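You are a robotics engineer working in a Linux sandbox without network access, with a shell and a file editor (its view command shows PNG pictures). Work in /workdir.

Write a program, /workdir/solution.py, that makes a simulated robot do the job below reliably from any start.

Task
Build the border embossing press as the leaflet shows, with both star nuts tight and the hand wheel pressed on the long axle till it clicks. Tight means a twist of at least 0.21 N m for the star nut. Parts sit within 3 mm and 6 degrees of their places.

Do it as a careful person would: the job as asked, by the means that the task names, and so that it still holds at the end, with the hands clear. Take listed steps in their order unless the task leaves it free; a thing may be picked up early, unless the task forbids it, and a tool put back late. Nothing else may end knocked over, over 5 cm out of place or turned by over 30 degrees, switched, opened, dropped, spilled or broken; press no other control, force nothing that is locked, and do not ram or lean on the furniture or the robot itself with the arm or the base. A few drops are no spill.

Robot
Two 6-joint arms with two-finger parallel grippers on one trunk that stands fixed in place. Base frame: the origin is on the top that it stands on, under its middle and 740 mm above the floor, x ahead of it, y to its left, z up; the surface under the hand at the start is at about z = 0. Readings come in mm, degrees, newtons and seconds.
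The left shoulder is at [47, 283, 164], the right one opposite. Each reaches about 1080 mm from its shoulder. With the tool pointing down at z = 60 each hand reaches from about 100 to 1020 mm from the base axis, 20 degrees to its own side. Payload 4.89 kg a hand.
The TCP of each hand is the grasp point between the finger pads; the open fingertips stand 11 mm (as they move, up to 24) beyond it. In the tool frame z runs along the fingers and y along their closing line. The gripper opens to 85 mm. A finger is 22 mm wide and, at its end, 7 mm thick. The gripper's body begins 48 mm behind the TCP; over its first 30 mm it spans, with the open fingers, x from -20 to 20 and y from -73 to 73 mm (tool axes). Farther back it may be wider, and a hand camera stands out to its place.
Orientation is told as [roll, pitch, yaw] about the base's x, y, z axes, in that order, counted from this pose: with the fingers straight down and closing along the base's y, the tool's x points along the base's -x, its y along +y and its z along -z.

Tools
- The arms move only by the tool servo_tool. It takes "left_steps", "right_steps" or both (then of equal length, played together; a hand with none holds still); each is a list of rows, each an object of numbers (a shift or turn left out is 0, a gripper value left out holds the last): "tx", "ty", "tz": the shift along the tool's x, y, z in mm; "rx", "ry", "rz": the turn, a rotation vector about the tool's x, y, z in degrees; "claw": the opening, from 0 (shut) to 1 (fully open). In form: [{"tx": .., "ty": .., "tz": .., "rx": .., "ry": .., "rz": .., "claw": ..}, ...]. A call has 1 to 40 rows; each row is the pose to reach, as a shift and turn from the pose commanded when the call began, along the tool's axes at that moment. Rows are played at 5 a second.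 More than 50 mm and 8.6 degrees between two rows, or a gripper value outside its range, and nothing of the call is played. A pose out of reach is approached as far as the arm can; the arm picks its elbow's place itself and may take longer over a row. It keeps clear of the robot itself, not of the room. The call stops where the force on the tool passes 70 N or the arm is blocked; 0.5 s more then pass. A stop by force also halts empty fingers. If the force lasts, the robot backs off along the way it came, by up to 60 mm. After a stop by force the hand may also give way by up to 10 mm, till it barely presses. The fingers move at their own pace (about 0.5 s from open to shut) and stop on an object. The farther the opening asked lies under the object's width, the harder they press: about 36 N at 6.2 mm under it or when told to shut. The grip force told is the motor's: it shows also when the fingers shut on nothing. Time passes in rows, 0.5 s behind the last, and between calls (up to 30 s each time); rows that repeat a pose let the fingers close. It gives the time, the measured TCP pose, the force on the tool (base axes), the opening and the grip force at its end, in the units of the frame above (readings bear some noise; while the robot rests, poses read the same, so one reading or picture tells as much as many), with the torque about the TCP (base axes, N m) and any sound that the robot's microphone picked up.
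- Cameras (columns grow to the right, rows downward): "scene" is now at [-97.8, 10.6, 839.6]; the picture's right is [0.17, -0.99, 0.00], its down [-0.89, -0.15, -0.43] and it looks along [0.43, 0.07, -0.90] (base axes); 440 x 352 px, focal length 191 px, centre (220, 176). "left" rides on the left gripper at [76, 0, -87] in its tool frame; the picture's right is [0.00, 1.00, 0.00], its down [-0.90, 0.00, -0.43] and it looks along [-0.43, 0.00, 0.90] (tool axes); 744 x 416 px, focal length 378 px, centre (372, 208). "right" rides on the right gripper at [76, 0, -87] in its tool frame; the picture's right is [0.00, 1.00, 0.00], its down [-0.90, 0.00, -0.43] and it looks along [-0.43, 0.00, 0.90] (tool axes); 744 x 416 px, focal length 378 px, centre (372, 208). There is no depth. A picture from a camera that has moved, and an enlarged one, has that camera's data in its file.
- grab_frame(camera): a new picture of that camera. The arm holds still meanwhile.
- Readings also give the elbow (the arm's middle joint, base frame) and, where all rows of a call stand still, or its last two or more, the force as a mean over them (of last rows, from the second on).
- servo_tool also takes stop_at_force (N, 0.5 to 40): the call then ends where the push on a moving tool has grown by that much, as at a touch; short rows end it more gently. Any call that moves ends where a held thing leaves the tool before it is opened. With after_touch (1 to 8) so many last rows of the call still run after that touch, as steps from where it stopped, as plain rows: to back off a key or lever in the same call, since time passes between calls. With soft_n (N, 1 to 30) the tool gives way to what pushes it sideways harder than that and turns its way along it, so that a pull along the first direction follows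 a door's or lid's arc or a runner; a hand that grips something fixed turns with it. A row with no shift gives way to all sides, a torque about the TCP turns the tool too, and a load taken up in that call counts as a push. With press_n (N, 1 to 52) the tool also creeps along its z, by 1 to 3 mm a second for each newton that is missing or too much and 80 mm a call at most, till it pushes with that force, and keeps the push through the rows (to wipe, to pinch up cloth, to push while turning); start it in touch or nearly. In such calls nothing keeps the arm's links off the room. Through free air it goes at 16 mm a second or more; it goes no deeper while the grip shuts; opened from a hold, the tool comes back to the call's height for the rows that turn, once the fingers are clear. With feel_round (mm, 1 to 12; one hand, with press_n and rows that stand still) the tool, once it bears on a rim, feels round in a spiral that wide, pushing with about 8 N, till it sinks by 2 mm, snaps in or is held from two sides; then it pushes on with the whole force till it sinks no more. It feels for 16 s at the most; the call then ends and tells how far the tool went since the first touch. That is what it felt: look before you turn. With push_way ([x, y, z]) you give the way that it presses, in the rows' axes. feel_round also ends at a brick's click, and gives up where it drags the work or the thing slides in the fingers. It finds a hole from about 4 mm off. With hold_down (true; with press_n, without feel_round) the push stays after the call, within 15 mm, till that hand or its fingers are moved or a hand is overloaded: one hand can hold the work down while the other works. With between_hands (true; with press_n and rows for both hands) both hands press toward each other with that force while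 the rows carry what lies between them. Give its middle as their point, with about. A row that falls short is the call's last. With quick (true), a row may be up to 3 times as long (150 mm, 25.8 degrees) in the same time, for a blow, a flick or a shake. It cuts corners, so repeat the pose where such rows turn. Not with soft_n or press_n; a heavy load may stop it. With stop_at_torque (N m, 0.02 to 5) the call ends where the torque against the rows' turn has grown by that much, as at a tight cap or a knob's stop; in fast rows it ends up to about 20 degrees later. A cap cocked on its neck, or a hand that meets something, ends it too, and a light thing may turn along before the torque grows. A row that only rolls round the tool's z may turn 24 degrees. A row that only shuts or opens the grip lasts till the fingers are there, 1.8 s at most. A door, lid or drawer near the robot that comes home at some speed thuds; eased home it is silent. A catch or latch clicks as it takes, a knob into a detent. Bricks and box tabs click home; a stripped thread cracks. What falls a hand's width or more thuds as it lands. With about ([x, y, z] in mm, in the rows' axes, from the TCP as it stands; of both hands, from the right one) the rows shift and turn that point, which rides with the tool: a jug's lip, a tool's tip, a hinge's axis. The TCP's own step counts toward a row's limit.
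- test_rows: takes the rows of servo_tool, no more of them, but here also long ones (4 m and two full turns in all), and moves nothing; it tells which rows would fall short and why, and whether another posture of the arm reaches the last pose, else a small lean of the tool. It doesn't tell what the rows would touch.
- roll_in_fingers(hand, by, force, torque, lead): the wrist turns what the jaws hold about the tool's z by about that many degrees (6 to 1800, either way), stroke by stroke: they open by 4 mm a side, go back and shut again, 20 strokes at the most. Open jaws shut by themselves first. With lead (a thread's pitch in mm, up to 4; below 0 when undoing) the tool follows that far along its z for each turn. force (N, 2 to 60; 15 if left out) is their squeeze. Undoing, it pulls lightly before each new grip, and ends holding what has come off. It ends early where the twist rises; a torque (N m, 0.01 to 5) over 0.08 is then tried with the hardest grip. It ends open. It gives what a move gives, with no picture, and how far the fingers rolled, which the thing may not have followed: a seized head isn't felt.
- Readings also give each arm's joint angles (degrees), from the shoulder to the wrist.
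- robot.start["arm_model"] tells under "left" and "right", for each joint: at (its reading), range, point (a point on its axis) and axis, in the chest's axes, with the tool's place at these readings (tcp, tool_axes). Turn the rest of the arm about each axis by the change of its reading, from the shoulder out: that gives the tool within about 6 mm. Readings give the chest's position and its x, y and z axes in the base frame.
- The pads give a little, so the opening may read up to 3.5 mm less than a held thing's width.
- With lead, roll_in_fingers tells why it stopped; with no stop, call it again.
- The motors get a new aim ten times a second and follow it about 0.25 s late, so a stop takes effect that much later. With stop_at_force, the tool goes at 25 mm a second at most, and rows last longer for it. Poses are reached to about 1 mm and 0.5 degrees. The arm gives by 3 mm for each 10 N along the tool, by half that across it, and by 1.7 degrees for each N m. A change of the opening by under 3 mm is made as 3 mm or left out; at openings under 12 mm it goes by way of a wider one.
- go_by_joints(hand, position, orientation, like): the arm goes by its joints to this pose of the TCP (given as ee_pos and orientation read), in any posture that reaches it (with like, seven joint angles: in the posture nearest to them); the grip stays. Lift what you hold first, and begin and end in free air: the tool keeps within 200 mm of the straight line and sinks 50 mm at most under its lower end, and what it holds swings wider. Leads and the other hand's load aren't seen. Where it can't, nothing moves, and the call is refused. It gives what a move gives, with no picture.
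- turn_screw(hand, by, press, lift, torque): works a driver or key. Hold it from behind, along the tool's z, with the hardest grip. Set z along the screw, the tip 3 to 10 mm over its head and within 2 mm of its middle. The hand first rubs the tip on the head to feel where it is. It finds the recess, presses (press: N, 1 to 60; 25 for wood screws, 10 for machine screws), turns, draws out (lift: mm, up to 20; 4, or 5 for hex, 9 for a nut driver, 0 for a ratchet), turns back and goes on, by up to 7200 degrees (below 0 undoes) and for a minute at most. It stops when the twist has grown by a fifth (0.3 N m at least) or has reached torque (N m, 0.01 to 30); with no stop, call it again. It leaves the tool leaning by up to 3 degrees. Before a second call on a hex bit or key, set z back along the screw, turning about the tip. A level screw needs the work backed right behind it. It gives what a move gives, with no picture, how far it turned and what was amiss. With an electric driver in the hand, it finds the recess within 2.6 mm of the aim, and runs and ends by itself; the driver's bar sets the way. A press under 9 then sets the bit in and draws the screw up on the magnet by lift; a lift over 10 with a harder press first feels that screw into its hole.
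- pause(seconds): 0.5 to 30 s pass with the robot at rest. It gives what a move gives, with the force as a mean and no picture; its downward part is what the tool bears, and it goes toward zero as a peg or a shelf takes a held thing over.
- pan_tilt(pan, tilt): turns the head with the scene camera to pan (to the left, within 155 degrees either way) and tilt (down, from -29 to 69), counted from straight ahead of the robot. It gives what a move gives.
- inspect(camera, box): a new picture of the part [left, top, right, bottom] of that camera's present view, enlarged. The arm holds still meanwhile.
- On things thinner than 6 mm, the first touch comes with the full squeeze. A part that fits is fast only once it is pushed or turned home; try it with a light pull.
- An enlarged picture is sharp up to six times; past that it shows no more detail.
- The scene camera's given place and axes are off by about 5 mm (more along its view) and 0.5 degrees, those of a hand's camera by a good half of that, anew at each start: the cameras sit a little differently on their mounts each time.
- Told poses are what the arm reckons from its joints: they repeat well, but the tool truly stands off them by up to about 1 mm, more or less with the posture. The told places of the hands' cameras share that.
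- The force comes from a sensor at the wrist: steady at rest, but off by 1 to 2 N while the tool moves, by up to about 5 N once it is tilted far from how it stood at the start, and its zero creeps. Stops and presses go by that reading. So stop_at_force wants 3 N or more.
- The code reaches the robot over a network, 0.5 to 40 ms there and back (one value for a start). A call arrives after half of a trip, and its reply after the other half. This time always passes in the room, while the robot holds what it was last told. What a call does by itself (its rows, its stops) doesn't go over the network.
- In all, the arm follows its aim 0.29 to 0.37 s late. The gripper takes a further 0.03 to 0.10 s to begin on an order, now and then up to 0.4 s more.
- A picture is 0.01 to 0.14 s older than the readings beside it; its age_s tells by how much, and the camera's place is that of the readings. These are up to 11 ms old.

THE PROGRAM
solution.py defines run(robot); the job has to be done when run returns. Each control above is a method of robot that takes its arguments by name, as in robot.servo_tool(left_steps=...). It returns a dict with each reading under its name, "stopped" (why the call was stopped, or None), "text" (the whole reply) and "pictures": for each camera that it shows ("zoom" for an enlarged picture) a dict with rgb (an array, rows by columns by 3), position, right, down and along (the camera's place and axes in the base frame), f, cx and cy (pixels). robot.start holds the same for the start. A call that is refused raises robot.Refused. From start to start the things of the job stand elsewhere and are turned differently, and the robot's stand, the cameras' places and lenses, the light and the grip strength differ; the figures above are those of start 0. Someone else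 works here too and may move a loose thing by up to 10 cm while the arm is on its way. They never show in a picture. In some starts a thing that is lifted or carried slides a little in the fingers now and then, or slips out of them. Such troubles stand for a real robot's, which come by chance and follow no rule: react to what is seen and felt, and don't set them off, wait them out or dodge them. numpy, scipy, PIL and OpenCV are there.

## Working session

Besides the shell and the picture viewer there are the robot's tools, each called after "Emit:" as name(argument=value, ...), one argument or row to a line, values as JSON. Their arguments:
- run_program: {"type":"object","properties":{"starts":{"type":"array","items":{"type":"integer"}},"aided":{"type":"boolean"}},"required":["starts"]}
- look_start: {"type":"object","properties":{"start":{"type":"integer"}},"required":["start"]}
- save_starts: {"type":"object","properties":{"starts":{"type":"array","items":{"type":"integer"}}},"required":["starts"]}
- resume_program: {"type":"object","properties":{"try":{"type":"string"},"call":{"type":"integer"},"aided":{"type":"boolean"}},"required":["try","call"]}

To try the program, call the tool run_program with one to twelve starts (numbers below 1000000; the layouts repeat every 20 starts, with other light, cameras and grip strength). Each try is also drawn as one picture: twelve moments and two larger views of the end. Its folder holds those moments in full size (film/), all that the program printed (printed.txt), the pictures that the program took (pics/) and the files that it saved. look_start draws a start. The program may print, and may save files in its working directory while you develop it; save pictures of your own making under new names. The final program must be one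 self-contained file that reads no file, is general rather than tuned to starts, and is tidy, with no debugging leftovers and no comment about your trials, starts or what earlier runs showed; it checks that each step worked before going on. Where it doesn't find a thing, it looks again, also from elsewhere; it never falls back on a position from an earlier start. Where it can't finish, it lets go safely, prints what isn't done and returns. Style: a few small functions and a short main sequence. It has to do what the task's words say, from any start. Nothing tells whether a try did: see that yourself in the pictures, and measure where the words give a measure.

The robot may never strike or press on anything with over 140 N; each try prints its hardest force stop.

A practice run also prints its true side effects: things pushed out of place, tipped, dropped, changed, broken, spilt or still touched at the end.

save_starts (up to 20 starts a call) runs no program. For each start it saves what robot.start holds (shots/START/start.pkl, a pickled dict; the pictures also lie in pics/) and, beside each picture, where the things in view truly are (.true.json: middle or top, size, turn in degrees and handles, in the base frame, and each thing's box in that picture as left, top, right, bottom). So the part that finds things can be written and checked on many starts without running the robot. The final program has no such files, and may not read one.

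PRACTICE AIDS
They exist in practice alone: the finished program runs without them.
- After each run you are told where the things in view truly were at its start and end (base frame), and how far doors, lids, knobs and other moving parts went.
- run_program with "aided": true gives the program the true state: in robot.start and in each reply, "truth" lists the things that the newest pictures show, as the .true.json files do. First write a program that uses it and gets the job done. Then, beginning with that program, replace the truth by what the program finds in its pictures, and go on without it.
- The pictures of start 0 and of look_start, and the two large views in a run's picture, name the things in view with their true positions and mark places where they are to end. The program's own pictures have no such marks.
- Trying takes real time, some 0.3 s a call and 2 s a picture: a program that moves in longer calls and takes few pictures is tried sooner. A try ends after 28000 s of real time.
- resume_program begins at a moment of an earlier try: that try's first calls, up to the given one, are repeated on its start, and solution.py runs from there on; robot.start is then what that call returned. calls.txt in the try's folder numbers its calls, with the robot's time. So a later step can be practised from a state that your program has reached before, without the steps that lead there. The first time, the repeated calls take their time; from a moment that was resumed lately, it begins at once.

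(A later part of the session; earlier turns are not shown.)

```bash
cd /workdir && cat src/30_fit.py src/35_search.py
```

```text
# ---------------------------------------------------------------- fitting shapes to pictures

class View:
    """A picture with its camera's pose, and the hand's own parts that hide some of it."""

    def __init__(self, picture, mount, hand, blue):
        axes = np.column_stack([picture[key] for key in ("right", "down", "along")])
        self.told = pose(picture["position"], Rotation.from_matrix(axes).as_matrix())
        self.mount = mount      # how the camera sits, relative to where it is told to be
        self.shift = np.eye(4)  # a correction for this one picture
        self.focal, self.centre = picture["f"], np.array([picture["cx"], picture["cy"]]) - 0.5
        self.rgb = np.asarray(picture["rgb"])
        self.size = np.array(self.rgb.shape[1::-1])
        self.hand, self.blue = list(hand), blue
        self.blurs = {}

    @property
    def camera(self):
        return self.shift @ self.told @ self.mount

    @property
    def eye(self):
        return self.camera[:3, 3]

    def project(self, points):
        local = apply(inv(self.camera), points)
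        return self.centre + self.focal * local[..., :2] / np.maximum(local[..., 2:], 1)

    def shows(self, points, margin=2):
        pixels = self.project(points)
        return np.all((pixels > margin) & (pixels < self.size - 1 - margin), axis=-1)

    def scale(self, point):
        """Pixels per mm at that point."""
        return self.focal / max(apply(inv(self.camera), point)[2], 1)

    def tones(self, blur):
        """The picture's logarithmic colours, blurred by about so many pixels."""
        blur = 0.7 * 1.5 ** round(np.log(max(blur, 0.7) / 0.7) / np.log(1.5))
        if blur not in self.blurs:
            self.blurs[blur] = cv2.GaussianBlur(np.log(self.rgb.astype(np.float32) + 25), (0, 0), blur)
        return self.blurs[blur]

    def outline(self, things, grow=0):
        """A mask of the pixels that the things, as (solid, pose), cover."""
        mask = np.zeros(self.size[::-1], np.uint8)
        for solid, place in things:
            for piece in solid.pieces:
                points = apply(place, piece)
                if apply(inv(self.camera), points)[:, 2].min() > 5:
                    pixels = (self.project(points).clip(-20000, 20000) * 16).astype(np.int32)
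                    cv2.fillConvexPoly(mask, cv2.convexHull(pixels), 1, shift=4)
        return cv2.dilate(mask, np.ones((2 * grow + 1,) * 2, np.uint8)) > 0


def sample(image, pixels):
    pixels = pixels.astype(np.float32)
    return cv2.remap(image, pixels[..., 0], pixels[..., 1], cv2.INTER_LINEAR, borderMode=cv2.BORDER_REPLICATE)


def visible_edges(view, solid, place, others=()):
    """The edge points in sight: place, direction, the outward way across the edge, and weight."""
    point, along, n1, n2, length, sharp = solid.edges()
    eye = apply(inv(place), view.eye)
    sight = unit(eye - point)
    face1, face2 = np.sum(n1 * sight, axis=1), np.sum(n2 * sight, axis=1)
    rim = face1 * face2 <= 0
    across = np.cross(along, sight)
    foreshortening = np.linalg.norm(across, axis=1)
    across = unit(across) * np.where(np.sum(across * (n1 + n2), axis=1) < 0, -1, 1)[:, None]
    world = apply(place, point)
    index = np.flatnonzero((rim | sharp & (face1 > 0.12) & (face2 > 0.12)) & (foreshortening > 0.25)
                           & view.shows(world))
    index = index[~solid.hides(point[index] + 0.1 * unit(n1 + n2)[index], eye)]
    for other, where in list(others) + view.hand:
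        back = inv(where)
        index = index[~other.hides(apply(back, world[index]), apply(back, view.eye))]
    weight = length * foreshortening * np.where(rim, 1, 0.5)
    return world[index], along[index] @ place[:3, :3].T, across[index] @ place[:3, :3].T, weight[index]


def match_edges(view, solid, place, reach, others=()):
    """For each edge point in sight, how far across it the picture's edge lies and how clear that is."""
    point, along, across, weight = visible_edges(view, solid, place, others)
    if not len(point):
        return point, across, weight, weight, weight
    scale = view.scale(place[:3, 3])
    reach = max(reach, 2.5 / scale)
    tones = view.tones(reach * scale / 6)
    offsets = np.linspace(-reach, reach, 21)
    line = point[:, None] + offsets[:, None] * across[:, None]
    profile = np.mean([sample(tones, view.project(line + k * along[:, None])) for k in (-0.5, 0, 0.5)], axis=0)
    slope = np.linalg.norm(profile[:, 2:] - profile[:, :-2], axis=2) * 2.5
    before, here, after = slope[:, :-2], slope[:, 1:-1], slope[:, 2:]
    clear = np.where((here >= before) & (here > after), here / (here + 0.15), 0)
    best = np.argmax(clear * np.exp(-(offsets[2:-2] / reach) ** 2), axis=1)
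    before, here, after, clear = (v[np.arange(len(best)), best] for v in (before, here, after, clear))
    fine = ((after - before) / (4 * here - 2 * before - 2 * after + 1e-9)).clip(-0.5, 0.5)
    return point, across, offsets[2 + best] + fine * reach / 10, clear, weight


def edge_equations(view, solid, place, reach, others=()):
    """Weighted linear equations of a small move of the thing and of the camera on its mount."""
    point, across, miss, clear, weight = match_edges(view, solid, place, reach, others)
    weight = np.sqrt(weight * clear ** 2 / (1 + (3 * miss / max(reach, 0.6)) ** 2))
    thing = np.c_[across, np.radians(np.cross(point - place[:3, 3], across))]
    axes = view.camera[:3, :3]
    camera = -np.c_[across @ axes, np.radians(np.cross(point - view.eye, across)) @ axes]
    return thing * weight[:, None], camera * weight[:, None], miss * weight


def refine(views, solid, place, others=(), reaches=(4, 3, 2, 2, 2, 1.3, 1.3, 0.8, 0.8), prior=None, firmness=None):
    """Moves a pose till the solid's edges lie on the pictures'; firmness ties it to the prior pose."""
    for reach in reaches:
        equations = [edge_equations(view, solid, place, reach, others) for view in views]
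        matrix = [e[0] for e in equations] + [np.diag([0.3] * 3 + [0.1] * 3)]
        target = [e[2] for e in equations] + [np.zeros(6)]
        if prior is not None:
            matrix.append(firmness)
            target.append(firmness @ difference(place, prior))
        place = nudged(place, np.linalg.lstsq(np.vstack(matrix), np.concatenate(target), rcond=None)[0])
    return place


def agreement(views, solid, place, others=()):
    """The share of the solid's edges in sight that the pictures show, and their length."""
    found = total = 0
    for view in views:
        _, _, miss, clear, weight = match_edges(view, solid, place, 1.2, others)
        slack = max(0.5, 0.8 / view.scale(place[:3, 3]))
        found += weight @ (np.minimum(1, clear / 0.5) ** 2 * np.exp(-(miss / slack) ** 2))
        total += weight.sum()
    return found / (total + 1e-9), total


class Patch:
    """The edges around a point as one view shows them, sorted by direction, for trying out many poses."""

    BINS = 12

    def __init__(self, view, middle, radius, slack):
        self.view, self.middle, self.cell = view, middle, max(0.9, radius / 36)
        self.axes = swing(Z, middle - view.eye)
        self.half, span = int((1.3 * radius + slack) / self.cell) + 2, int(slack / self.cell)
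        grid = np.mgrid[-self.half:self.half + 1, -self.half:self.half + 1].transpose(1, 2, 0) * self.cell
        tones = sample(view.tones(0.6 * self.cell * view.scale(middle)), view.project(middle + grid @ self.axes.T[:2]))
        du, dv = np.gradient(tones, axis=(0, 1))
        tensor = np.sum((du + 1j * dv) ** 2, axis=2)
        strength = np.abs(tensor) / (np.abs(tensor) + 0.04 ** 2)
        ways = np.arange(self.BINS)[:, None, None] * 2 * np.pi / self.BINS
        self.maps = (strength * np.exp(2.5 * (np.cos(np.angle(tensor) - ways) - 1))).astype(np.float32).ravel()
        self.shifts = np.mgrid[-span:span + 1, -span:span + 1].reshape(2, -1).T
        self.limit = self.half - span

    def best_shift(self, solid, rotation):
        """How well the solid, turned so, fits at its best place, and the line of sight to that place."""
        point, _, across, weight = visible_edges(self.view, solid, pose(self.middle, rotation))
        sight, side = (point - self.view.eye) @ self.axes, 2 * self.half + 1
        flat = sight[:, :2] / sight[:, 2:] * np.linalg.norm(self.middle - self.view.eye) / self.cell
        u, v = (flat.round().astype(int).clip(-self.limit, self.limit) + self.half).T
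        way = np.angle(across @ self.axes[:, 0] + 1j * (across @ self.axes[:, 1])) / np.pi * self.BINS
        index = (way.round().astype(int) % self.BINS * side + u) * side + v
        scores = weight @ (self.maps[index[:, None] + self.shifts @ (side, 1)] - 0.4)
        best = np.argmax(scores)
        return scores[best], unit(self.middle + self.axes[:, :2] @ self.shifts[best] * self.cell - self.view.eye)


def crossing(eyes, rays, near):
    """The point closest to the lines of sight."""
    across = [np.eye(3) - np.outer(ray, ray) for ray in rays] + [np.diag([1e-4, 1e-4, 0.02])]
    return np.linalg.solve(sum(across), sum(m @ p for m, p in zip(across, [*eyes, near])))


def distinct(rotations, kind, apart):
    """The rotations, without those that look like an earlier one."""
    alike, kept, seen = np.array([a[:3, :3] for a in kind.alike]), [], np.zeros((0, 9))
    for rotation in rotations:
        if not np.any(seen @ rotation.ravel() > 1 + 2 * np.cos(np.radians(apart))):
            kept.append(rotation)
            seen = np.vstack([seen, (rotation @ alike).reshape(-1, 9)])
    return kept


@functools.cache
def resting_ups(kind):
    """The directions in a part that point up when it lies stably on a level top."""
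    hull, faces = ConvexHull(kind.solid.corners), []
    middle = np.average([p.mean(axis=0) for p in kind.solid.pieces], 0, [ConvexHull(p).volume for p in kind.solid.pieces])
    for *normal, offset in np.unique(hull.equations.round(4), axis=0):
        foot = middle - (middle @ normal + offset) * np.array(normal)
        if np.all(hull.equations[:, :3] @ foot + hull.equations[:, 3] < 0.02):
            faces.append(-unit(normal))
    ups = []
    for up in sorted(faces, key=lambda up: -up[2]):
        if all(angle(a[:3, :3] @ up, other) > 10 for a in kind.alike for other in ups):
            ups.append(up)
    return ups


@functools.cache
def attitudes(kind, leaning):
    """Rotations to try: those of a part that lies level, or those of one that leans on something."""
    level = distinct([turn(yaw * Z) @ swing(up, Z) for up in resting_ups(kind) for yaw in range(0, 360, 10)], kind, 8)
    if not leaning:
        return level
    return distinct([turn(tilt) @ rotation for rotation in level for tilt in circle(23, sides=8)], kind, 13)


def fit_quality(views, solid, place, others=()):
    """Evidence for a pose: the length of edges found, less a share of those looked for."""
    share, length = agreement(views, solid, place, others)
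    return (share - 0.4) * length


def search(views, kind, middle, rotations, others=(), tries=4):
    """The best fitting pose of a part near a point, out of the given rotations."""
    solid = kind.solid
    patches = [Patch(view, middle, solid.radius, 6 + 0.3 * solid.radius) for view in views]
    guesses = []
    for rotation in rotations:
        scores, rays = zip(*(patch.best_shift(solid, rotation) for patch in patches))
        point = crossing([view.eye for view in views], rays, middle)
        apart = max(np.linalg.norm(np.cross(point - view.eye, ray)) for view, ray in zip(views, rays))
        guesses.append((sum(scores) - 4 * max(0, apart - 1.5), pose(point, rotation)))
    guesses.sort(key=lambda guess: -guess[0])
    first = distinct([place[:3, :3] for _, place in guesses[:8 * tries]], kind, 25)[:tries]
    reaches = np.array([3, 2.5, 2, 1.5, 1.2, 0.8, 0.8]) * patches[0].cell
    fits = [refine(views, solid, place, others, reaches) for _, place in guesses[:8 * tries]
            if any(np.array_equal(place[:3, :3], rotation) for rotation in first)]
    fits.sort(key=lambda place: -fit_quality(views, solid, place, others))
    return max((refine(views, solid, place, others, (2, 2, 2, 1.3, 0.8, 0.8)) for place in fits[:2]),
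               key=lambda place: fit_quality(views, solid, place, others))


def track(views, kind, guess, tool_axes, others):
    """The pose of a part that may have slid or pivoted between the pads since it was at the guess."""
    firmness = np.c_[np.zeros((3, 3)), np.diag([1.2, 0.4, 1.2]) @ tool_axes.T]
    pivoted = [turn(by * tool_axes[:, 1]) @ guess[:3, :3] for by in range(-48, 49, 8)]
    slid = search(views, kind, guess[:3, 3], pivoted, others, tries=2)
    kept, slid = (refine(views, kind.solid, start, others, prior=start, firmness=firmness) for start in (guess, slid))
    (share_kept, _), (share_slid, _) = (agreement(views, kind.solid, place, others) for place in (kept, slid))
    place = slid if share_slid > max(share_kept + 0.06, 0.5) else kept
    return kind.spun_like(place, guess) if kind in ROLLERS else place


def fit_frame(view, guess, others=()):
    """The frame's pose in one view, from a guess that may be several mm off."""
    ray = Patch(view, guess[:3, 3], 125, 14).best_shift(FRAME, guess[:3, :3])[1]
    place = pose(view.eye + ray * np.linalg.norm(guess[:3, 3] - view.eye), guess[:3, :3])
    return refine([view], FRAME, place, others, (4, 3, 3, 2, 2, 1.3, 1.3, 0.8, 0.8))


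def calibrate(views, guess):
    """The camera's true seat on its mount and the frame's pose, from views with the hand held differently."""
    seen = [inv(view.camera) @ fit_frame(view, guess) for view in views]

    def misfit(x):
        mount, frame = nudged(np.eye(4), x[:6]), nudged(guess, x[6:])
        errors = [difference(view.told @ mount @ one, frame) / (0.3, 0.3, 0.3, 0.1, 0.1, 0.1)
                  for view, one in zip(views, seen)]
        return np.r_[np.ravel(errors), x[:3] / 3, x[3:6] / 0.4, (frame[2, 3] - BOARD_TOP) / 0.3]

    x = least_squares(misfit, np.zeros(12), loss="soft_l1").x
    return nudged(np.eye(4), x[:6]), nudged(guess, x[6:])
```

```bash
cd /workdir && cat src/40_arm.py src/50_bench.py
```

```text
# ---------------------------------------------------------------- the arms

TOOL_DOWN = np.diag([-1.0, 1, -1])
CAMERA = pose((76, 0, -87), np.column_stack([Y, turn(-25.5 * Y) @ -X, turn(-25.5 * Y) @ Z]))
FULL_GAP = 85
LAG = np.repeat((0.9, 0.45), 3)  # how far the tool may rest from its commanded pose
MAST = np.array([-100, 0])
# The arm's heading, its last joint's angle, points on its wrist, and how far it is from its limits.
Posture = collections.namedtuple("Posture", "heading twist wrist slack")


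def fingertip(gap):
    """How far the fingertips stand beyond the TCP."""
    return np.interp(gap, (0, 21, 35, 51, 68, 85), (24, 23.3, 22, 19.5, 15.8, 11))


def hand_pieces(gap):
    tip, pieces = fingertip(gap), []
    for j in both(1):
        y = j * (gap / 2 + np.array([0, 7, 14, 31]))
        pieces += [box(both(11), y[:2], (tip - 37.5, tip)), box(both(8), y[1:3], (tip - 40, tip - 6))]
        pieces.append(np.vstack([box(both(15), y[[0, 2]], [tip - 38]), box(both(15), y[[0, 3]], [tip - 47]),
                                 box(both(18), (7 * j, 70 * j), (-95, -68))]))
    return pieces + [box(both(16), both(20), (-95, -49)), cylinder(39, -142 * Z, -97 * Z, 12),
                     box((-54, -30), both(17), (-120, -85)), box((66, 97), both(13), (-117, -84))]


@functools.cache
def hand_shape(gap):
    return Solid(hand_pieces(gap), step=5)


@functools.cache
def finger_shape(gap):
    """The fingers as the hand's camera sees them, with a margin."""
    return Solid([piece + 0.8 * np.sign(piece - piece.mean(axis=0)) for piece in hand_pieces(gap)[:6]])


def tool_axes(pointing, yaw):
    return swing(-Z, pointing) @ turn(yaw * Z) @ TOOL_DOWN


class Arm:
    """One arm with its gripper and camera."""

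    def __init__(self, robot, side):
        self.robot, self.side = robot, side
        self.foot = np.add(robot.start["arm_model"][side]["point"][0], robot.start["chest position"])
        self.sign = np.sign(self.foot[1])
        self.mount = np.eye(4)  # how the camera truly sits, relative to where it is told to be
        self.blue = np.zeros(3)  # the board's colour in this camera
        self.held, self.hold = None, None  # the part in the fingers, and the tool's pose in that part's axes
        self.aim = None  # the pose last commanded, which rows count from
        self.sounds = ""
        self.read(robot.start)

    def read(self, reply):
        angles = reply[self.side + "_orientation"]
        self.pose = pose(reply[self.side + "_ee_pos"],
                         Rotation.from_euler("xyz", angles, degrees=True).as_matrix() @ TOOL_DOWN)
        lag = np.zeros(6) if self.aim is None else difference(self.pose, self.aim)
        self.aim = nudged(self.pose, lag.clip(-LAG, LAG) * (abs(lag) < 3 * LAG))
        self.gap = reply[self.side + "_finger_gap"]
        self.force = np.array(reply[self.side + "_force"])
        self.stopped = reply["stopped"]
        self.sounds += str(reply.get("heard", ""))
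        if self.held and self.gap < 5:
            raise Trouble(f"the {self.held.kind.name} has slipped out of the fingers")

    def posture(self, tool):
        """How the arm stands for a pose of the tool."""
        pointing = tool[:3, 2]
        wrist = tool[:3, 3] - 242 * pointing
        dx, dy = (wrist - self.foot)[:2]
        heading = np.arctan2(dy, dx) + self.sign * np.arcsin(min(1, 134 / np.hypot(dx, dy)))
        ahead, left = np.array([[np.cos(heading), np.sin(heading), 0], [-np.sin(heading), np.cos(heading), 0]])
        outward, aside = unit(np.cross(pointing, left)), self.sign * left
        twist = np.degrees(np.arctan2(np.cross(outward, tool[:3, 0]) @ pointing, -outward @ tool[:3, 0]))
        knee, shoulder = wrist - 100 * outward, self.foot - 137 * aside
        span = np.linalg.norm(knee - shoulder)
        lean = (np.arctan2((knee - shoulder) @ ahead, (knee - shoulder)[2])
                - np.arccos(min(1, (425 ** 2 + span ** 2 - 392 ** 2) / (2 * 425 * span))))
        elbow = shoulder + 425 * (np.sin(lean) * ahead + np.cos(lean) * Z)
        hand = apply(tool, hand_shape(FULL_GAP).corners)
        points = np.array([wrist + 70 * pointing, wrist, wrist - 25 * pointing, wrist + 20 * outward, knee,
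                           knee + 65 * aside, knee + 130 * aside])
        slack = min(span - 158, 790 - span, 166 - abs(twist), np.linalg.norm(elbow[:2] - MAST) - 150,
                    from_line(hand, shoulder, elbow) - 95, from_line(hand, self.foot, self.foot * (1, 1, 0)) - 115,
                    from_line(hand, elbow + 130 * aside, knee + 126 * aside) - 88,
                    np.linalg.norm((np.vstack([hand, points]) - self.foot * (1, -1, 1))[:, :2], axis=1).min() - 240)
        return Posture(np.degrees(heading), twist, points, slack)

    def yaw(self, tool):
        """The tool's yaw, counted so that it doesn't jump within the last joint's range."""
        flat = swing(tool[:3, 2], -Z) @ tool[:3, :3] @ TOOL_DOWN
        rough = sum(self.posture(tool)[:2])
        return rough + (np.degrees(np.arctan2(flat[1, 0], flat[0, 0])) - rough + 180) % 360 - 180

    def line(self, start, end, step=40):
        """Poses along the straight way between two poses, close enough together to be rows."""
        yaws = self.yaw(start), self.yaw(end)
        shift = end[:3, 3] - start[:3, 3]
        count = int(max(np.linalg.norm(shift) / step, np.hypot(angle(start[:3, 2], end[:3, 2]) * 1.3,
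                                                               yaws[1] - yaws[0]) / 7) - 1e-6) + 1
        return [pose(start[:3, 3] + t * shift, tool_axes((1 - t) * start[:3, 2] + t * end[:3, 2],
                                                         (1 - t) * yaws[0] + t * yaws[1]))
                for t in np.arange(1, count + 1) / count]

    def rows(self, poses, gap=None):
        rows, twist = [], np.zeros(3)
        for step in (inv(self.aim) @ tool for tool in poses):
            short = turn_vector(step[:3, :3])
            twist = min((short, short - 360 * unit(short)), key=lambda way: np.linalg.norm(way - twist))
            rows.append(dict(zip(("tx", "ty", "tz", "rx", "ry", "rz"), np.r_[step[:3, 3], twist].tolist())))
            if gap is not None:
                rows[-1]["claw"] = float(np.clip(gap / FULL_GAP, 0, 1))
        return {self.side + "_steps": rows}

    def play(self, poses, gap=None, **options):
        """Moves through the poses; tells whether it got to the end without a stop."""
        for i in range(0, len(poses), 40):
            reply = self.robot.servo_tool(**self.rows(poses[i:i + 40], gap), **options)
            self.aim = poses[i:i + 40][-1]
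            self.read(reply)
            if self.stopped:
                return False
        return True

    def travel(self, poses, gap):
        """Moves through poses in free air; if something is in the way after all, it backs off the way it came."""
        way = [self.aim] + poses
        if not self.play(poses, gap):
            reached = np.argmin([np.linalg.norm(difference(self.pose, tool)) for tool in way])
            for tool in way[:max(reached, 1)][::-1][:3]:
                self.move(tool, step=20)
            raise Trouble(f"the {self.side} arm has met something on its way")

    def move(self, tool, gap=None, step=40, **options):
        return self.play(self.line(self.aim, tool, step) + [tool], gap, **options)

    def shift(self, by, step=40, **options):
        return self.move(shifted(self.aim, by), step=step, **options)

    def grip(self, gap):
        self.play([self.aim], gap)

    def roll(self, by, **options):
        """Turns what is between the fingers about the tool's axis; tells how far."""
        reply = self.robot.roll_in_fingers(hand=self.side, by=by, **options)
        self.aim = None
        self.read(reply)
        return abs(reply["fingers rolled"])

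    def feel(self):
        self.read(self.robot.pause(seconds=0.5))

    def part_pose(self):
        return self.pose @ inv(self.hold)

    def settle(self, tool, point=0 * Z, slack=0.55):
        """Takes out what is left of the way to a pose, at a point in the tool's axes; tells whether it is there.

        The arm moves in steps of a millimetre, so the corrections are whole millimetres too.
        """
        for _ in range(3):
            error = np.r_[apply(tool, point) - apply(self.pose, point), difference(self.pose, tool)[3:]]
            if np.all(abs(error) < slack * np.repeat((1, 0.6), 3)):
                break
            twist = error[3:] * (abs(error[3:]) > 0.6 * slack)
            shift = error[:3] - np.cross(np.radians(twist), self.pose[:3, :3] @ point)
            if not self.move(nudged(self.aim, np.r_[shift.round(), twist]), step=10, stop_at_force=15):
                return False
        return abs(difference(self.pose, tool)).max() < 4

    def reaches(self, poses):
        keep = np.unique(np.linspace(len(poses) - 1, 0, min(len(poses), 30)).round().astype(int))
        return "fall short" not in self.robot.test_rows(**self.rows([poses[i] for i in keep]))["text"]

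    def view(self, middle=None, half=None):
        """A picture from the hand's camera; enlarged to about half mm around a point if one is given."""
        if middle is None:
            reply, name = self.robot.grab_frame(camera=self.side), self.side
        else:
            reply, name = self.robot.inspect(camera=self.side, box=self.region(middle, half)), "zoom"
        return View(reply["pictures"][name], self.mount, [(finger_shape(round(self.gap)), self.pose)], self.blue)

    def region(self, middle, half):
        whole = self.robot.start["pictures"][self.side]
        size = np.array(whole["rgb"].shape[1::-1])
        local = apply(inv(self.pose @ CAMERA @ self.mount), middle)
        scale = whole["f"] / max(local[2], 1)
        extent = size / 2 * np.clip(scale * half / (size[1] / 2), 1 / 6, 1)
        pixel = np.clip(scale * local[:2] + (whole["cx"], whole["cy"]), extent, size - extent)
        return [int(v) for v in np.r_[pixel - extent, pixel + extent].round()]


def eye_of(tool):
    return (tool @ CAMERA)[:3, 3]


def looking(target, distance, slant, yaw):
    """The tool pose whose camera faces the target from that distance, so many degrees off the vertical."""
    rotation = turn(yaw * Z) @ turn((25.5 - slant) * Y) @ TOOL_DOWN
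    return pose(target - rotation @ (CAMERA[:3, 3] + distance * CAMERA[:3, 2]), rotation)


# ---------------------------------------------------------------- finding things on the bench

CELL = 2
GRID = np.mgrid[40:820:CELL, -800:950:CELL].transpose(1, 2, 0).astype(float)
NEEDED = {BRASS: 2, RUBBER: 1, WHITE: 2, PATTERN: 1, BLACK: 2, TRAY: 2, PLATE: 1, NUT: 2, WHEEL: 1}
ARM_FOOT = Solid([cylinder(80, -164 * Z, 0 * Z, 12)])


def hues(view):
    """Warmth, greenness and brightness of each pixel, relative to the board's colour for that camera."""
    red, green, blue = cv2.split(cv2.GaussianBlur(np.log(view.rgb.astype(np.float32) + 8), (0, 0), 1))
    return np.dstack([red - blue, green - (red + blue) / 2, (red + green + blue) / 3]) - view.blue


def board_colour(views):
    pixels = np.vstack([(hues(view) + view.blue)[::4, ::4].reshape(-1, 3) for view in views])
    return np.median(pixels[pixels[:, 0] < np.percentile(pixels[:, 0], 3) + 0.25], axis=0)


def colour_masks(hue, wood=1.05):
    """Which pixels have which colour; neutral ones must be less warm than the wood beside them."""
    warm, green, bright = np.moveaxis(hue, -1, 0)
    pink, yellow = green < -0.25, (green > 0.13) & (warm > wood + 0.1) | (green > 0.2)
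    neutral = (warm > 0.25) & (warm < wood - 0.17) & ~pink & ~yellow
    return {"blue": warm < 0.22, "pink": pink, "yellow": yellow, "neutral": neutral,
            "pale": neutral & (bright > -0.45), "dark": neutral & (bright < 0.15)}


def colour_share(views, kind, place, others=()):
    """How much of a part's outline has its colour, and how much of it is in sight."""
    hits = seen = 0
    for view in views:
        inside = view.outline([(kind.solid, place)]) & ~view.outline(view.hand + list(others))
        hits += colour_masks(hues(view)[inside])[kind.colour].sum()
        seen += inside.sum()
    return hits / max(seen, 1), seen


def largest_region(mask):
    mask = cv2.morphologyEx(mask.astype(np.uint8), cv2.MORPH_OPEN, np.ones((3, 3), np.uint8))
    count, labels, stats, _ = cv2.connectedComponentsWithStats(cv2.dilate(mask, np.ones((7, 7), np.uint8)))
    if count < 2:
        raise Trouble("the bench doesn't look as expected")
    return GRID[(labels == 1 + np.argmax(stats[1:, cv2.CC_STAT_AREA])) & (mask > 0)]


def colour_map(views, level, known=(), board=None):
    """For each colour, the cells of a level plane that show it in most views."""
    points = np.dstack([GRID, np.full(GRID.shape[:2], level)])
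    votes, seen = collections.defaultdict(float), 0
    for view in views:
        pixels = view.project(points)
        hidden = view.outline(view.hand + list(known), grow=3).astype(np.float32)
        shown = view.shows(points) & (sample(hidden, pixels) < 0.5)
        hue = sample(hues(view).astype(np.float32), pixels)
        wooden = (shown & (hue[..., 0] > 0.75) & (hue[..., 0] < 1.3) & (abs(hue[..., 1]) < 0.13)).astype(np.float32)
        wood = (cv2.blur(hue[..., 0] * wooden, (61, 61)) + 0.009) / (cv2.blur(wooden, (61, 61)) + 0.01)
        if board is not None:
            wood[np.all(abs(apply(inv(board), points)[..., :2]) < (150, 375), axis=-1)] = 1.0
        for colour, mask in colour_masks(hue, wood).items():
            votes[colour] += mask & shown
        seen = seen + shown
    return {colour: vote > 0.6 * seen for colour, vote in votes.items()}


def spots(mask):
    """The middles and radii of the blobs in a map; a long or lumpy blob gives several."""
    mask = cv2.morphologyEx(mask.astype(np.uint8), cv2.MORPH_OPEN, np.ones((2, 2), np.uint8))
    depth = cv2.distanceTransform(cv2.morphologyEx(mask, cv2.MORPH_CLOSE, np.ones((5, 5), np.uint8)), cv2.DIST_L2, 5)
    depth = cv2.GaussianBlur(depth, (0, 0), 1) * CELL
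    left, found = depth.copy(), []
    while left.max() > 4.5:
        peak = np.unravel_index(np.argmax(left), left.shape)
        radius, away = depth[peak], np.linalg.norm(GRID - GRID[peak], axis=-1)
        labels = cv2.connectedComponents(((depth > 0.7 * radius) & (away < 3 * radius)).astype(np.uint8))[1]
        ridge = labels == labels[peak]
        if depth[ridge].max() < 1.15 * radius:
            found.append((GRID[ridge].mean(axis=0), radius))
        left[ridge | (away < radius + 6)] = 0
    return found


def hole_in_sight(views, place):
    """Evidence that the wheel has its hole on the side that this pose says: dark in the middle of that face only."""
    evidence = 0
    for view, side in itertools.product(views, both(1)):
        middle, ring = (apply(place, circle(radius, side * 10.7 * Y, Y)) for radius in (2, 11))
        facing = side * place[:3, 1] @ unit(view.eye - middle[0])
        if facing > 0.15 and view.shows(ring).all():
            inner, outer = (np.median(sample(view.tones(0), view.project(points)[None])[..., 0]) for points in (middle, ring))
            evidence += side * facing * (outer - inner - 0.2)
    return evidence


class Thing:
    """A part whose place is known."""

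    def __init__(self, kind, place):
        self.kind, self.pose = kind, place
        self.built_in = False
        self.tried = []  # the tool poses at which it was gone for


Match = collections.namedtuple("Match", "quality kind pose")
Sighting = collections.namedtuple("Sighting", "middle kinds match")
NO_MATCH = Match(0, None, None)


class Bench:
    """What is known of the board, the frame, the leaflet and the parts."""

    def __init__(self, views, arms):
        self.bare = colour_map(views, BOARD_TOP)["blue"]
        middle, size, yaw = cv2.minAreaRect(largest_region(self.bare).astype(np.float32))
        if abs(min(size) - 330) > 25 or abs(max(size) - 780) > 25:
            raise Trouble("the board is not wholly in sight")
        self.board = pose((*middle, BOARD_TOP), turn(((yaw + 45) % 90 - 45) * Z))
        leaflet = self.find_leaflet(views)
        self.fixed = [(ARM_FOOT, pose(arm.foot)) for arm in arms] + [(LEAFLET, leaflet)]
        self.borders = [(BORDER, pose(side * max(side * middle[1] + 760, 660) * Y, turn((90 - 90 * side) * Z)))
                        for side in both(1)] + [(BORDER, pose((leaflet[0, 3] + 90) * X, turn(-90 * Z)))]
        self.frame, self.things, self.clutter = self.find_frame(views), [], []

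    def on_board(self, margin):
        return np.all(abs(apply(inv(self.board), np.dstack([GRID, GRID[..., :1]]))[..., :2])
                      < np.add((165, 390), margin), axis=-1)

    def find_leaflet(self, views):
        behind = (GRID[..., 0] > self.board[0, 3]) & ~self.on_board(4) & self.on_board((110, 0))
        paper = largest_region(colour_map(views, 0)["pale"] & behind)
        ys = np.unique(paper[:, 1])
        foot = np.array([paper[paper[:, 1] == y, 0].min() for y in ys])
        slope, offset = least_squares(lambda c: c[0] * ys + c[1] - foot, (0, np.median(foot)), loss="cauchy").x
        ends = np.percentile(ys[abs(slope * ys + offset - foot) < 6], (1, 99))
        axes = turn(-np.degrees(np.arctan(slope)) * Z)
        return pose((slope * ends.mean() + offset, ends.mean(), 0) + 94 * axes[:, 0], axes)

    def find_frame(self, views):
        maps = colour_map(views, BOARD_TOP + TRIANGLE[0, 2], board=self.board)
        middle, radius = max(spots(maps["neutral"] & self.on_board(0)), key=lambda spot: spot[1], default=(None, 0))
        if radius < 40:
            raise Trouble("the frame is not in sight")
        middle = np.array([*middle, BOARD_TOP])
        near = sorted(views, key=lambda view: np.linalg.norm(view.eye - middle))[:3]
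        place = search(near, Kind("frame", "pale", FRAME, HALF_TURN, []), middle,
                       [turn(yaw * Z) for yaw in range(-90, 90, 5)])
        return max((place, place @ pose(rotation=turn(180 * Z))), key=lambda p: np.sum(
            np.linalg.norm(GRID[maps["pink"]] - apply(p, TRIANGLE.mean(axis=0))[:2], axis=1) < 15))

    def find_clutter(self, views):
        """Notes the larger things that lie beside the board, such as a cloth, as mounds."""
        mask = colour_map(views, 10, self.solids() + self.fixed, self.board)["neutral"]
        mask &= self.on_board((60, 320)) & ~self.on_board(5)
        mask = cv2.morphologyEx(mask.astype(np.uint8), cv2.MORPH_CLOSE, np.ones((5, 5), np.uint8))
        count, labels = cv2.connectedComponents(cv2.morphologyEx(mask, cv2.MORPH_OPEN, np.ones((7, 7), np.uint8)))
        for region in (GRID[labels == label] for label in range(1, count)):
            if len(region) * CELL ** 2 > 6000:
                middle, rim = region.mean(axis=0), region[ConvexHull(region).vertices]
                mound = [(*share * (point - middle), z) for point in rim for share, z in ((1, 0), (1, 20), (0.7, 50))]
                self.clutter.append((Solid([mound], step=8), pose((*middle, 0))))

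    def press(self):
        """The frame and what is built into it, as (solid, pose)."""
        return [(FRAME, self.frame)] + [(t.kind.solid, t.pose) for t in self.things if t.built_in]

    def solids(self, but=None):
        return self.press() + [(t.kind.solid, t.pose) for t in self.loose() if t is not but]

    def obstacles(self, but=None):
        return [(BOARD, self.board)] + self.borders + self.fixed + self.solids(but)

    def loose(self, kind=None):
        return [thing for thing in self.things if kind in (None, thing.kind) and not thing.built_in]

    def neighbours(self, thing, within):
        """The other loose parts close to one, the nearest first."""
        apart = {other: distance(thing.kind.solid, shifted(thing.pose, 100 * Z),
                                 [(other.kind.solid, shifted(other.pose, 100 * Z))], within)
                 for other in self.loose() if other is not thing}
        return sorted((other for other in apart if apart[other] < within), key=apart.get)

    def missing(self):
        return [kind for kind in NEEDED if sum(thing.kind is kind for thing in self.things) < NEEDED[kind]]

    def free_spots(self, arm, kind):
        """A few places with bare board all round, within easy reach of the arm."""
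        free = cv2.morphologyEx(self.bare.astype(np.uint8), cv2.MORPH_CLOSE, np.ones((3, 3), np.uint8))
        for solid, place in self.solids(arm.held):
            corners = (apply(place, solid.corners)[:, 1::-1] - GRID[0, 0, ::-1]) / CELL
            cv2.fillConvexPoly(free, cv2.convexHull(corners.round().astype(np.int32)), 0)
        space = cv2.distanceTransform(free, cv2.DIST_L2, 5) * CELL - kind.solid.radius
        worth = np.minimum(space, 45) - 0.08 * np.linalg.norm(GRID - (390, arm.sign * 200), axis=-1)
        worth[(space < -0.2 * kind.solid.radius) | (np.linalg.norm(GRID - arm.foot[:2], axis=-1) < 250)] = -np.inf
        found = []
        while len(found) < 4 and worth.max() > -np.inf:
            found.append(GRID[np.unravel_index(np.argmax(worth), worth.shape)])
            worth[np.linalg.norm(GRID - found[-1], axis=-1) < 50] = -np.inf
        return found

    def clear_views(self, views, point, radius, but=None):
        """The views that show the surroundings of a point best."""
        points = point + np.vstack([circle(radius, sides=12), circle(radius / 2, sides=6)])
        rated = [(view.shows(points).mean() - hidden_share(points, view.eye, view.hand + self.solids(but) + self.fixed),
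                  view.scale(point) * unit(point - view.eye)[2] ** 2, view) for view in views]
        return [view for share, _, view in sorted(rated, key=lambda r: -r[0] * r[1]) if share > 0.45][:3]

    def identify(self, views, kinds, middle, known=None, leanings=(False, True)):
        """The best match among the kinds near a point, where a known part may have been seen before."""
        near = [(s, p) for s, p in self.solids(known) if np.linalg.norm(p[:3, 3] - middle) < s.radius + 130]
        if not views:
            return NO_MATCH
        matches = [self.rate(views, known.kind, refine(views, known.kind.solid, known.pose, near), near) if known
                   else NO_MATCH]
        for leaning in leanings:
            if not leaning or max(match.quality for match in matches) < 0.75:
                matches += [self.rate(views, kind, search(views, kind, middle, attitudes(kind, leaning), near), near)
                            for kind in kinds]
        return max(matches, key=lambda match: match.quality)

    def rate(self, views, kind, place, others):
        """How well a part fits there; it has to show its colour too, and not sink into the board or the press."""
        if kind is WHEEL and hole_in_sight(views, place) < 0:
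            place = place @ pose(rotation=turn(180 * Z))
        share, length = agreement(views, kind.solid, place, others)
        quality = share * min(1, length / (3 * kind.solid.radius * len(views))) ** 0.5
        possible = (quality > 0.4 and place[2, 3] < 190 and colour_share(views, kind, place, others)[0] > 0.3
                    and distance(kind.solid, place, [(BOARD, self.board)] + self.press()) > -4.5)
        return Match(quality, kind, place) if possible else NO_MATCH

    def forget_gone(self, views):
        """Forgets the loose parts that the views show to be no longer in their places."""
        for thing in self.loose():
            shown = self.clear_views(views, thing.pose[:3, 3], 15, thing)
            share, seen = colour_share(shown, thing.kind, thing.pose, self.solids(thing))
            if seen > 150 and share < 0.3:
                note("gone", thing.kind.name, thing.pose[:3, 3], share, seen)
                self.things.remove(thing)

    def sightings(self, views, margin):
        """The unexplained blobs of colour that could be missing parts, the best matches first."""
        maps, found = colour_map(views, 20, self.solids() + self.fixed, self.board), []
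        for colour in ("pink", "yellow", "neutral"):
            for xy, radius in spots(maps[colour] & self.on_board(margin) & (GRID[..., 0] > 80)):
                around, middle = np.linalg.norm(GRID - xy, axis=-1) < 7, np.array([*xy, 20])
                kinds = [kind for kind in self.missing()
                         if radius < 1.2 * kind.solid.radius and maps[kind.colour][around].mean() > 0.25]
                if kinds:
                    match = self.identify(self.clear_views(views, middle, radius + 8), kinds, middle)
                    found.append(Sighting(middle if match is NO_MATCH else match.pose[:3, 3], kinds, match))
        return sorted(found, key=lambda s: np.linalg.norm(s.middle - self.board[:3, 3]) / 1e4 - s.match.quality)

    def adopt(self, match, least):
        """Adds a missing part if its match is that good and its place isn't taken; tells whether it did."""
        if match.quality < least or match.kind not in self.missing():
            return False
        core = apply(match.pose, 0.5 * match.kind.solid.corners)
        if any(solid.clearance(apply(inv(place), core)).min() < 0 for solid, place in self.solids()[1:]):
            return False
        self.things.append(Thing(match.kind, match.pose))
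        note("found", match.kind.name, match.quality, match.pose[:3, 3], turn_vector(match.pose[:3, :3]).round())
        return True

    def search_press(self, views, kind, near):
        """Looks for a part at all the places on and beside the press where it could lie, from a point outward."""
        step = 12 + 0.4 * kind.solid.radius
        points = apply(self.frame, np.mgrid[-105:106:step, -105:106:step, 10:140:step].reshape(3, -1).T)
        above = np.min([solid.clearance(apply(inv(place), points))
                        for solid, place in [(BOARD, self.board)] + self.press()], axis=0)
        points = sorted(points[(above > -2) & (above < step + 5)], key=lambda p: np.linalg.norm((p - near)[:2]))
        masks = {view: cv2.blur(colour_masks(hues(view))[kind.colour].astype(np.float32), (25, 25)) for view in views}
        for leaning, point in itertools.product((False, True), points):
            shown = self.clear_views(views, point, 12)
            if len(shown) > 1 and all(sample(masks[view], view.project(point)[None, None]) > 0.15 for view in shown):
                if self.adopt(self.identify(shown, [kind], point, leanings=[leaning]), 0.62):
                    return
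```

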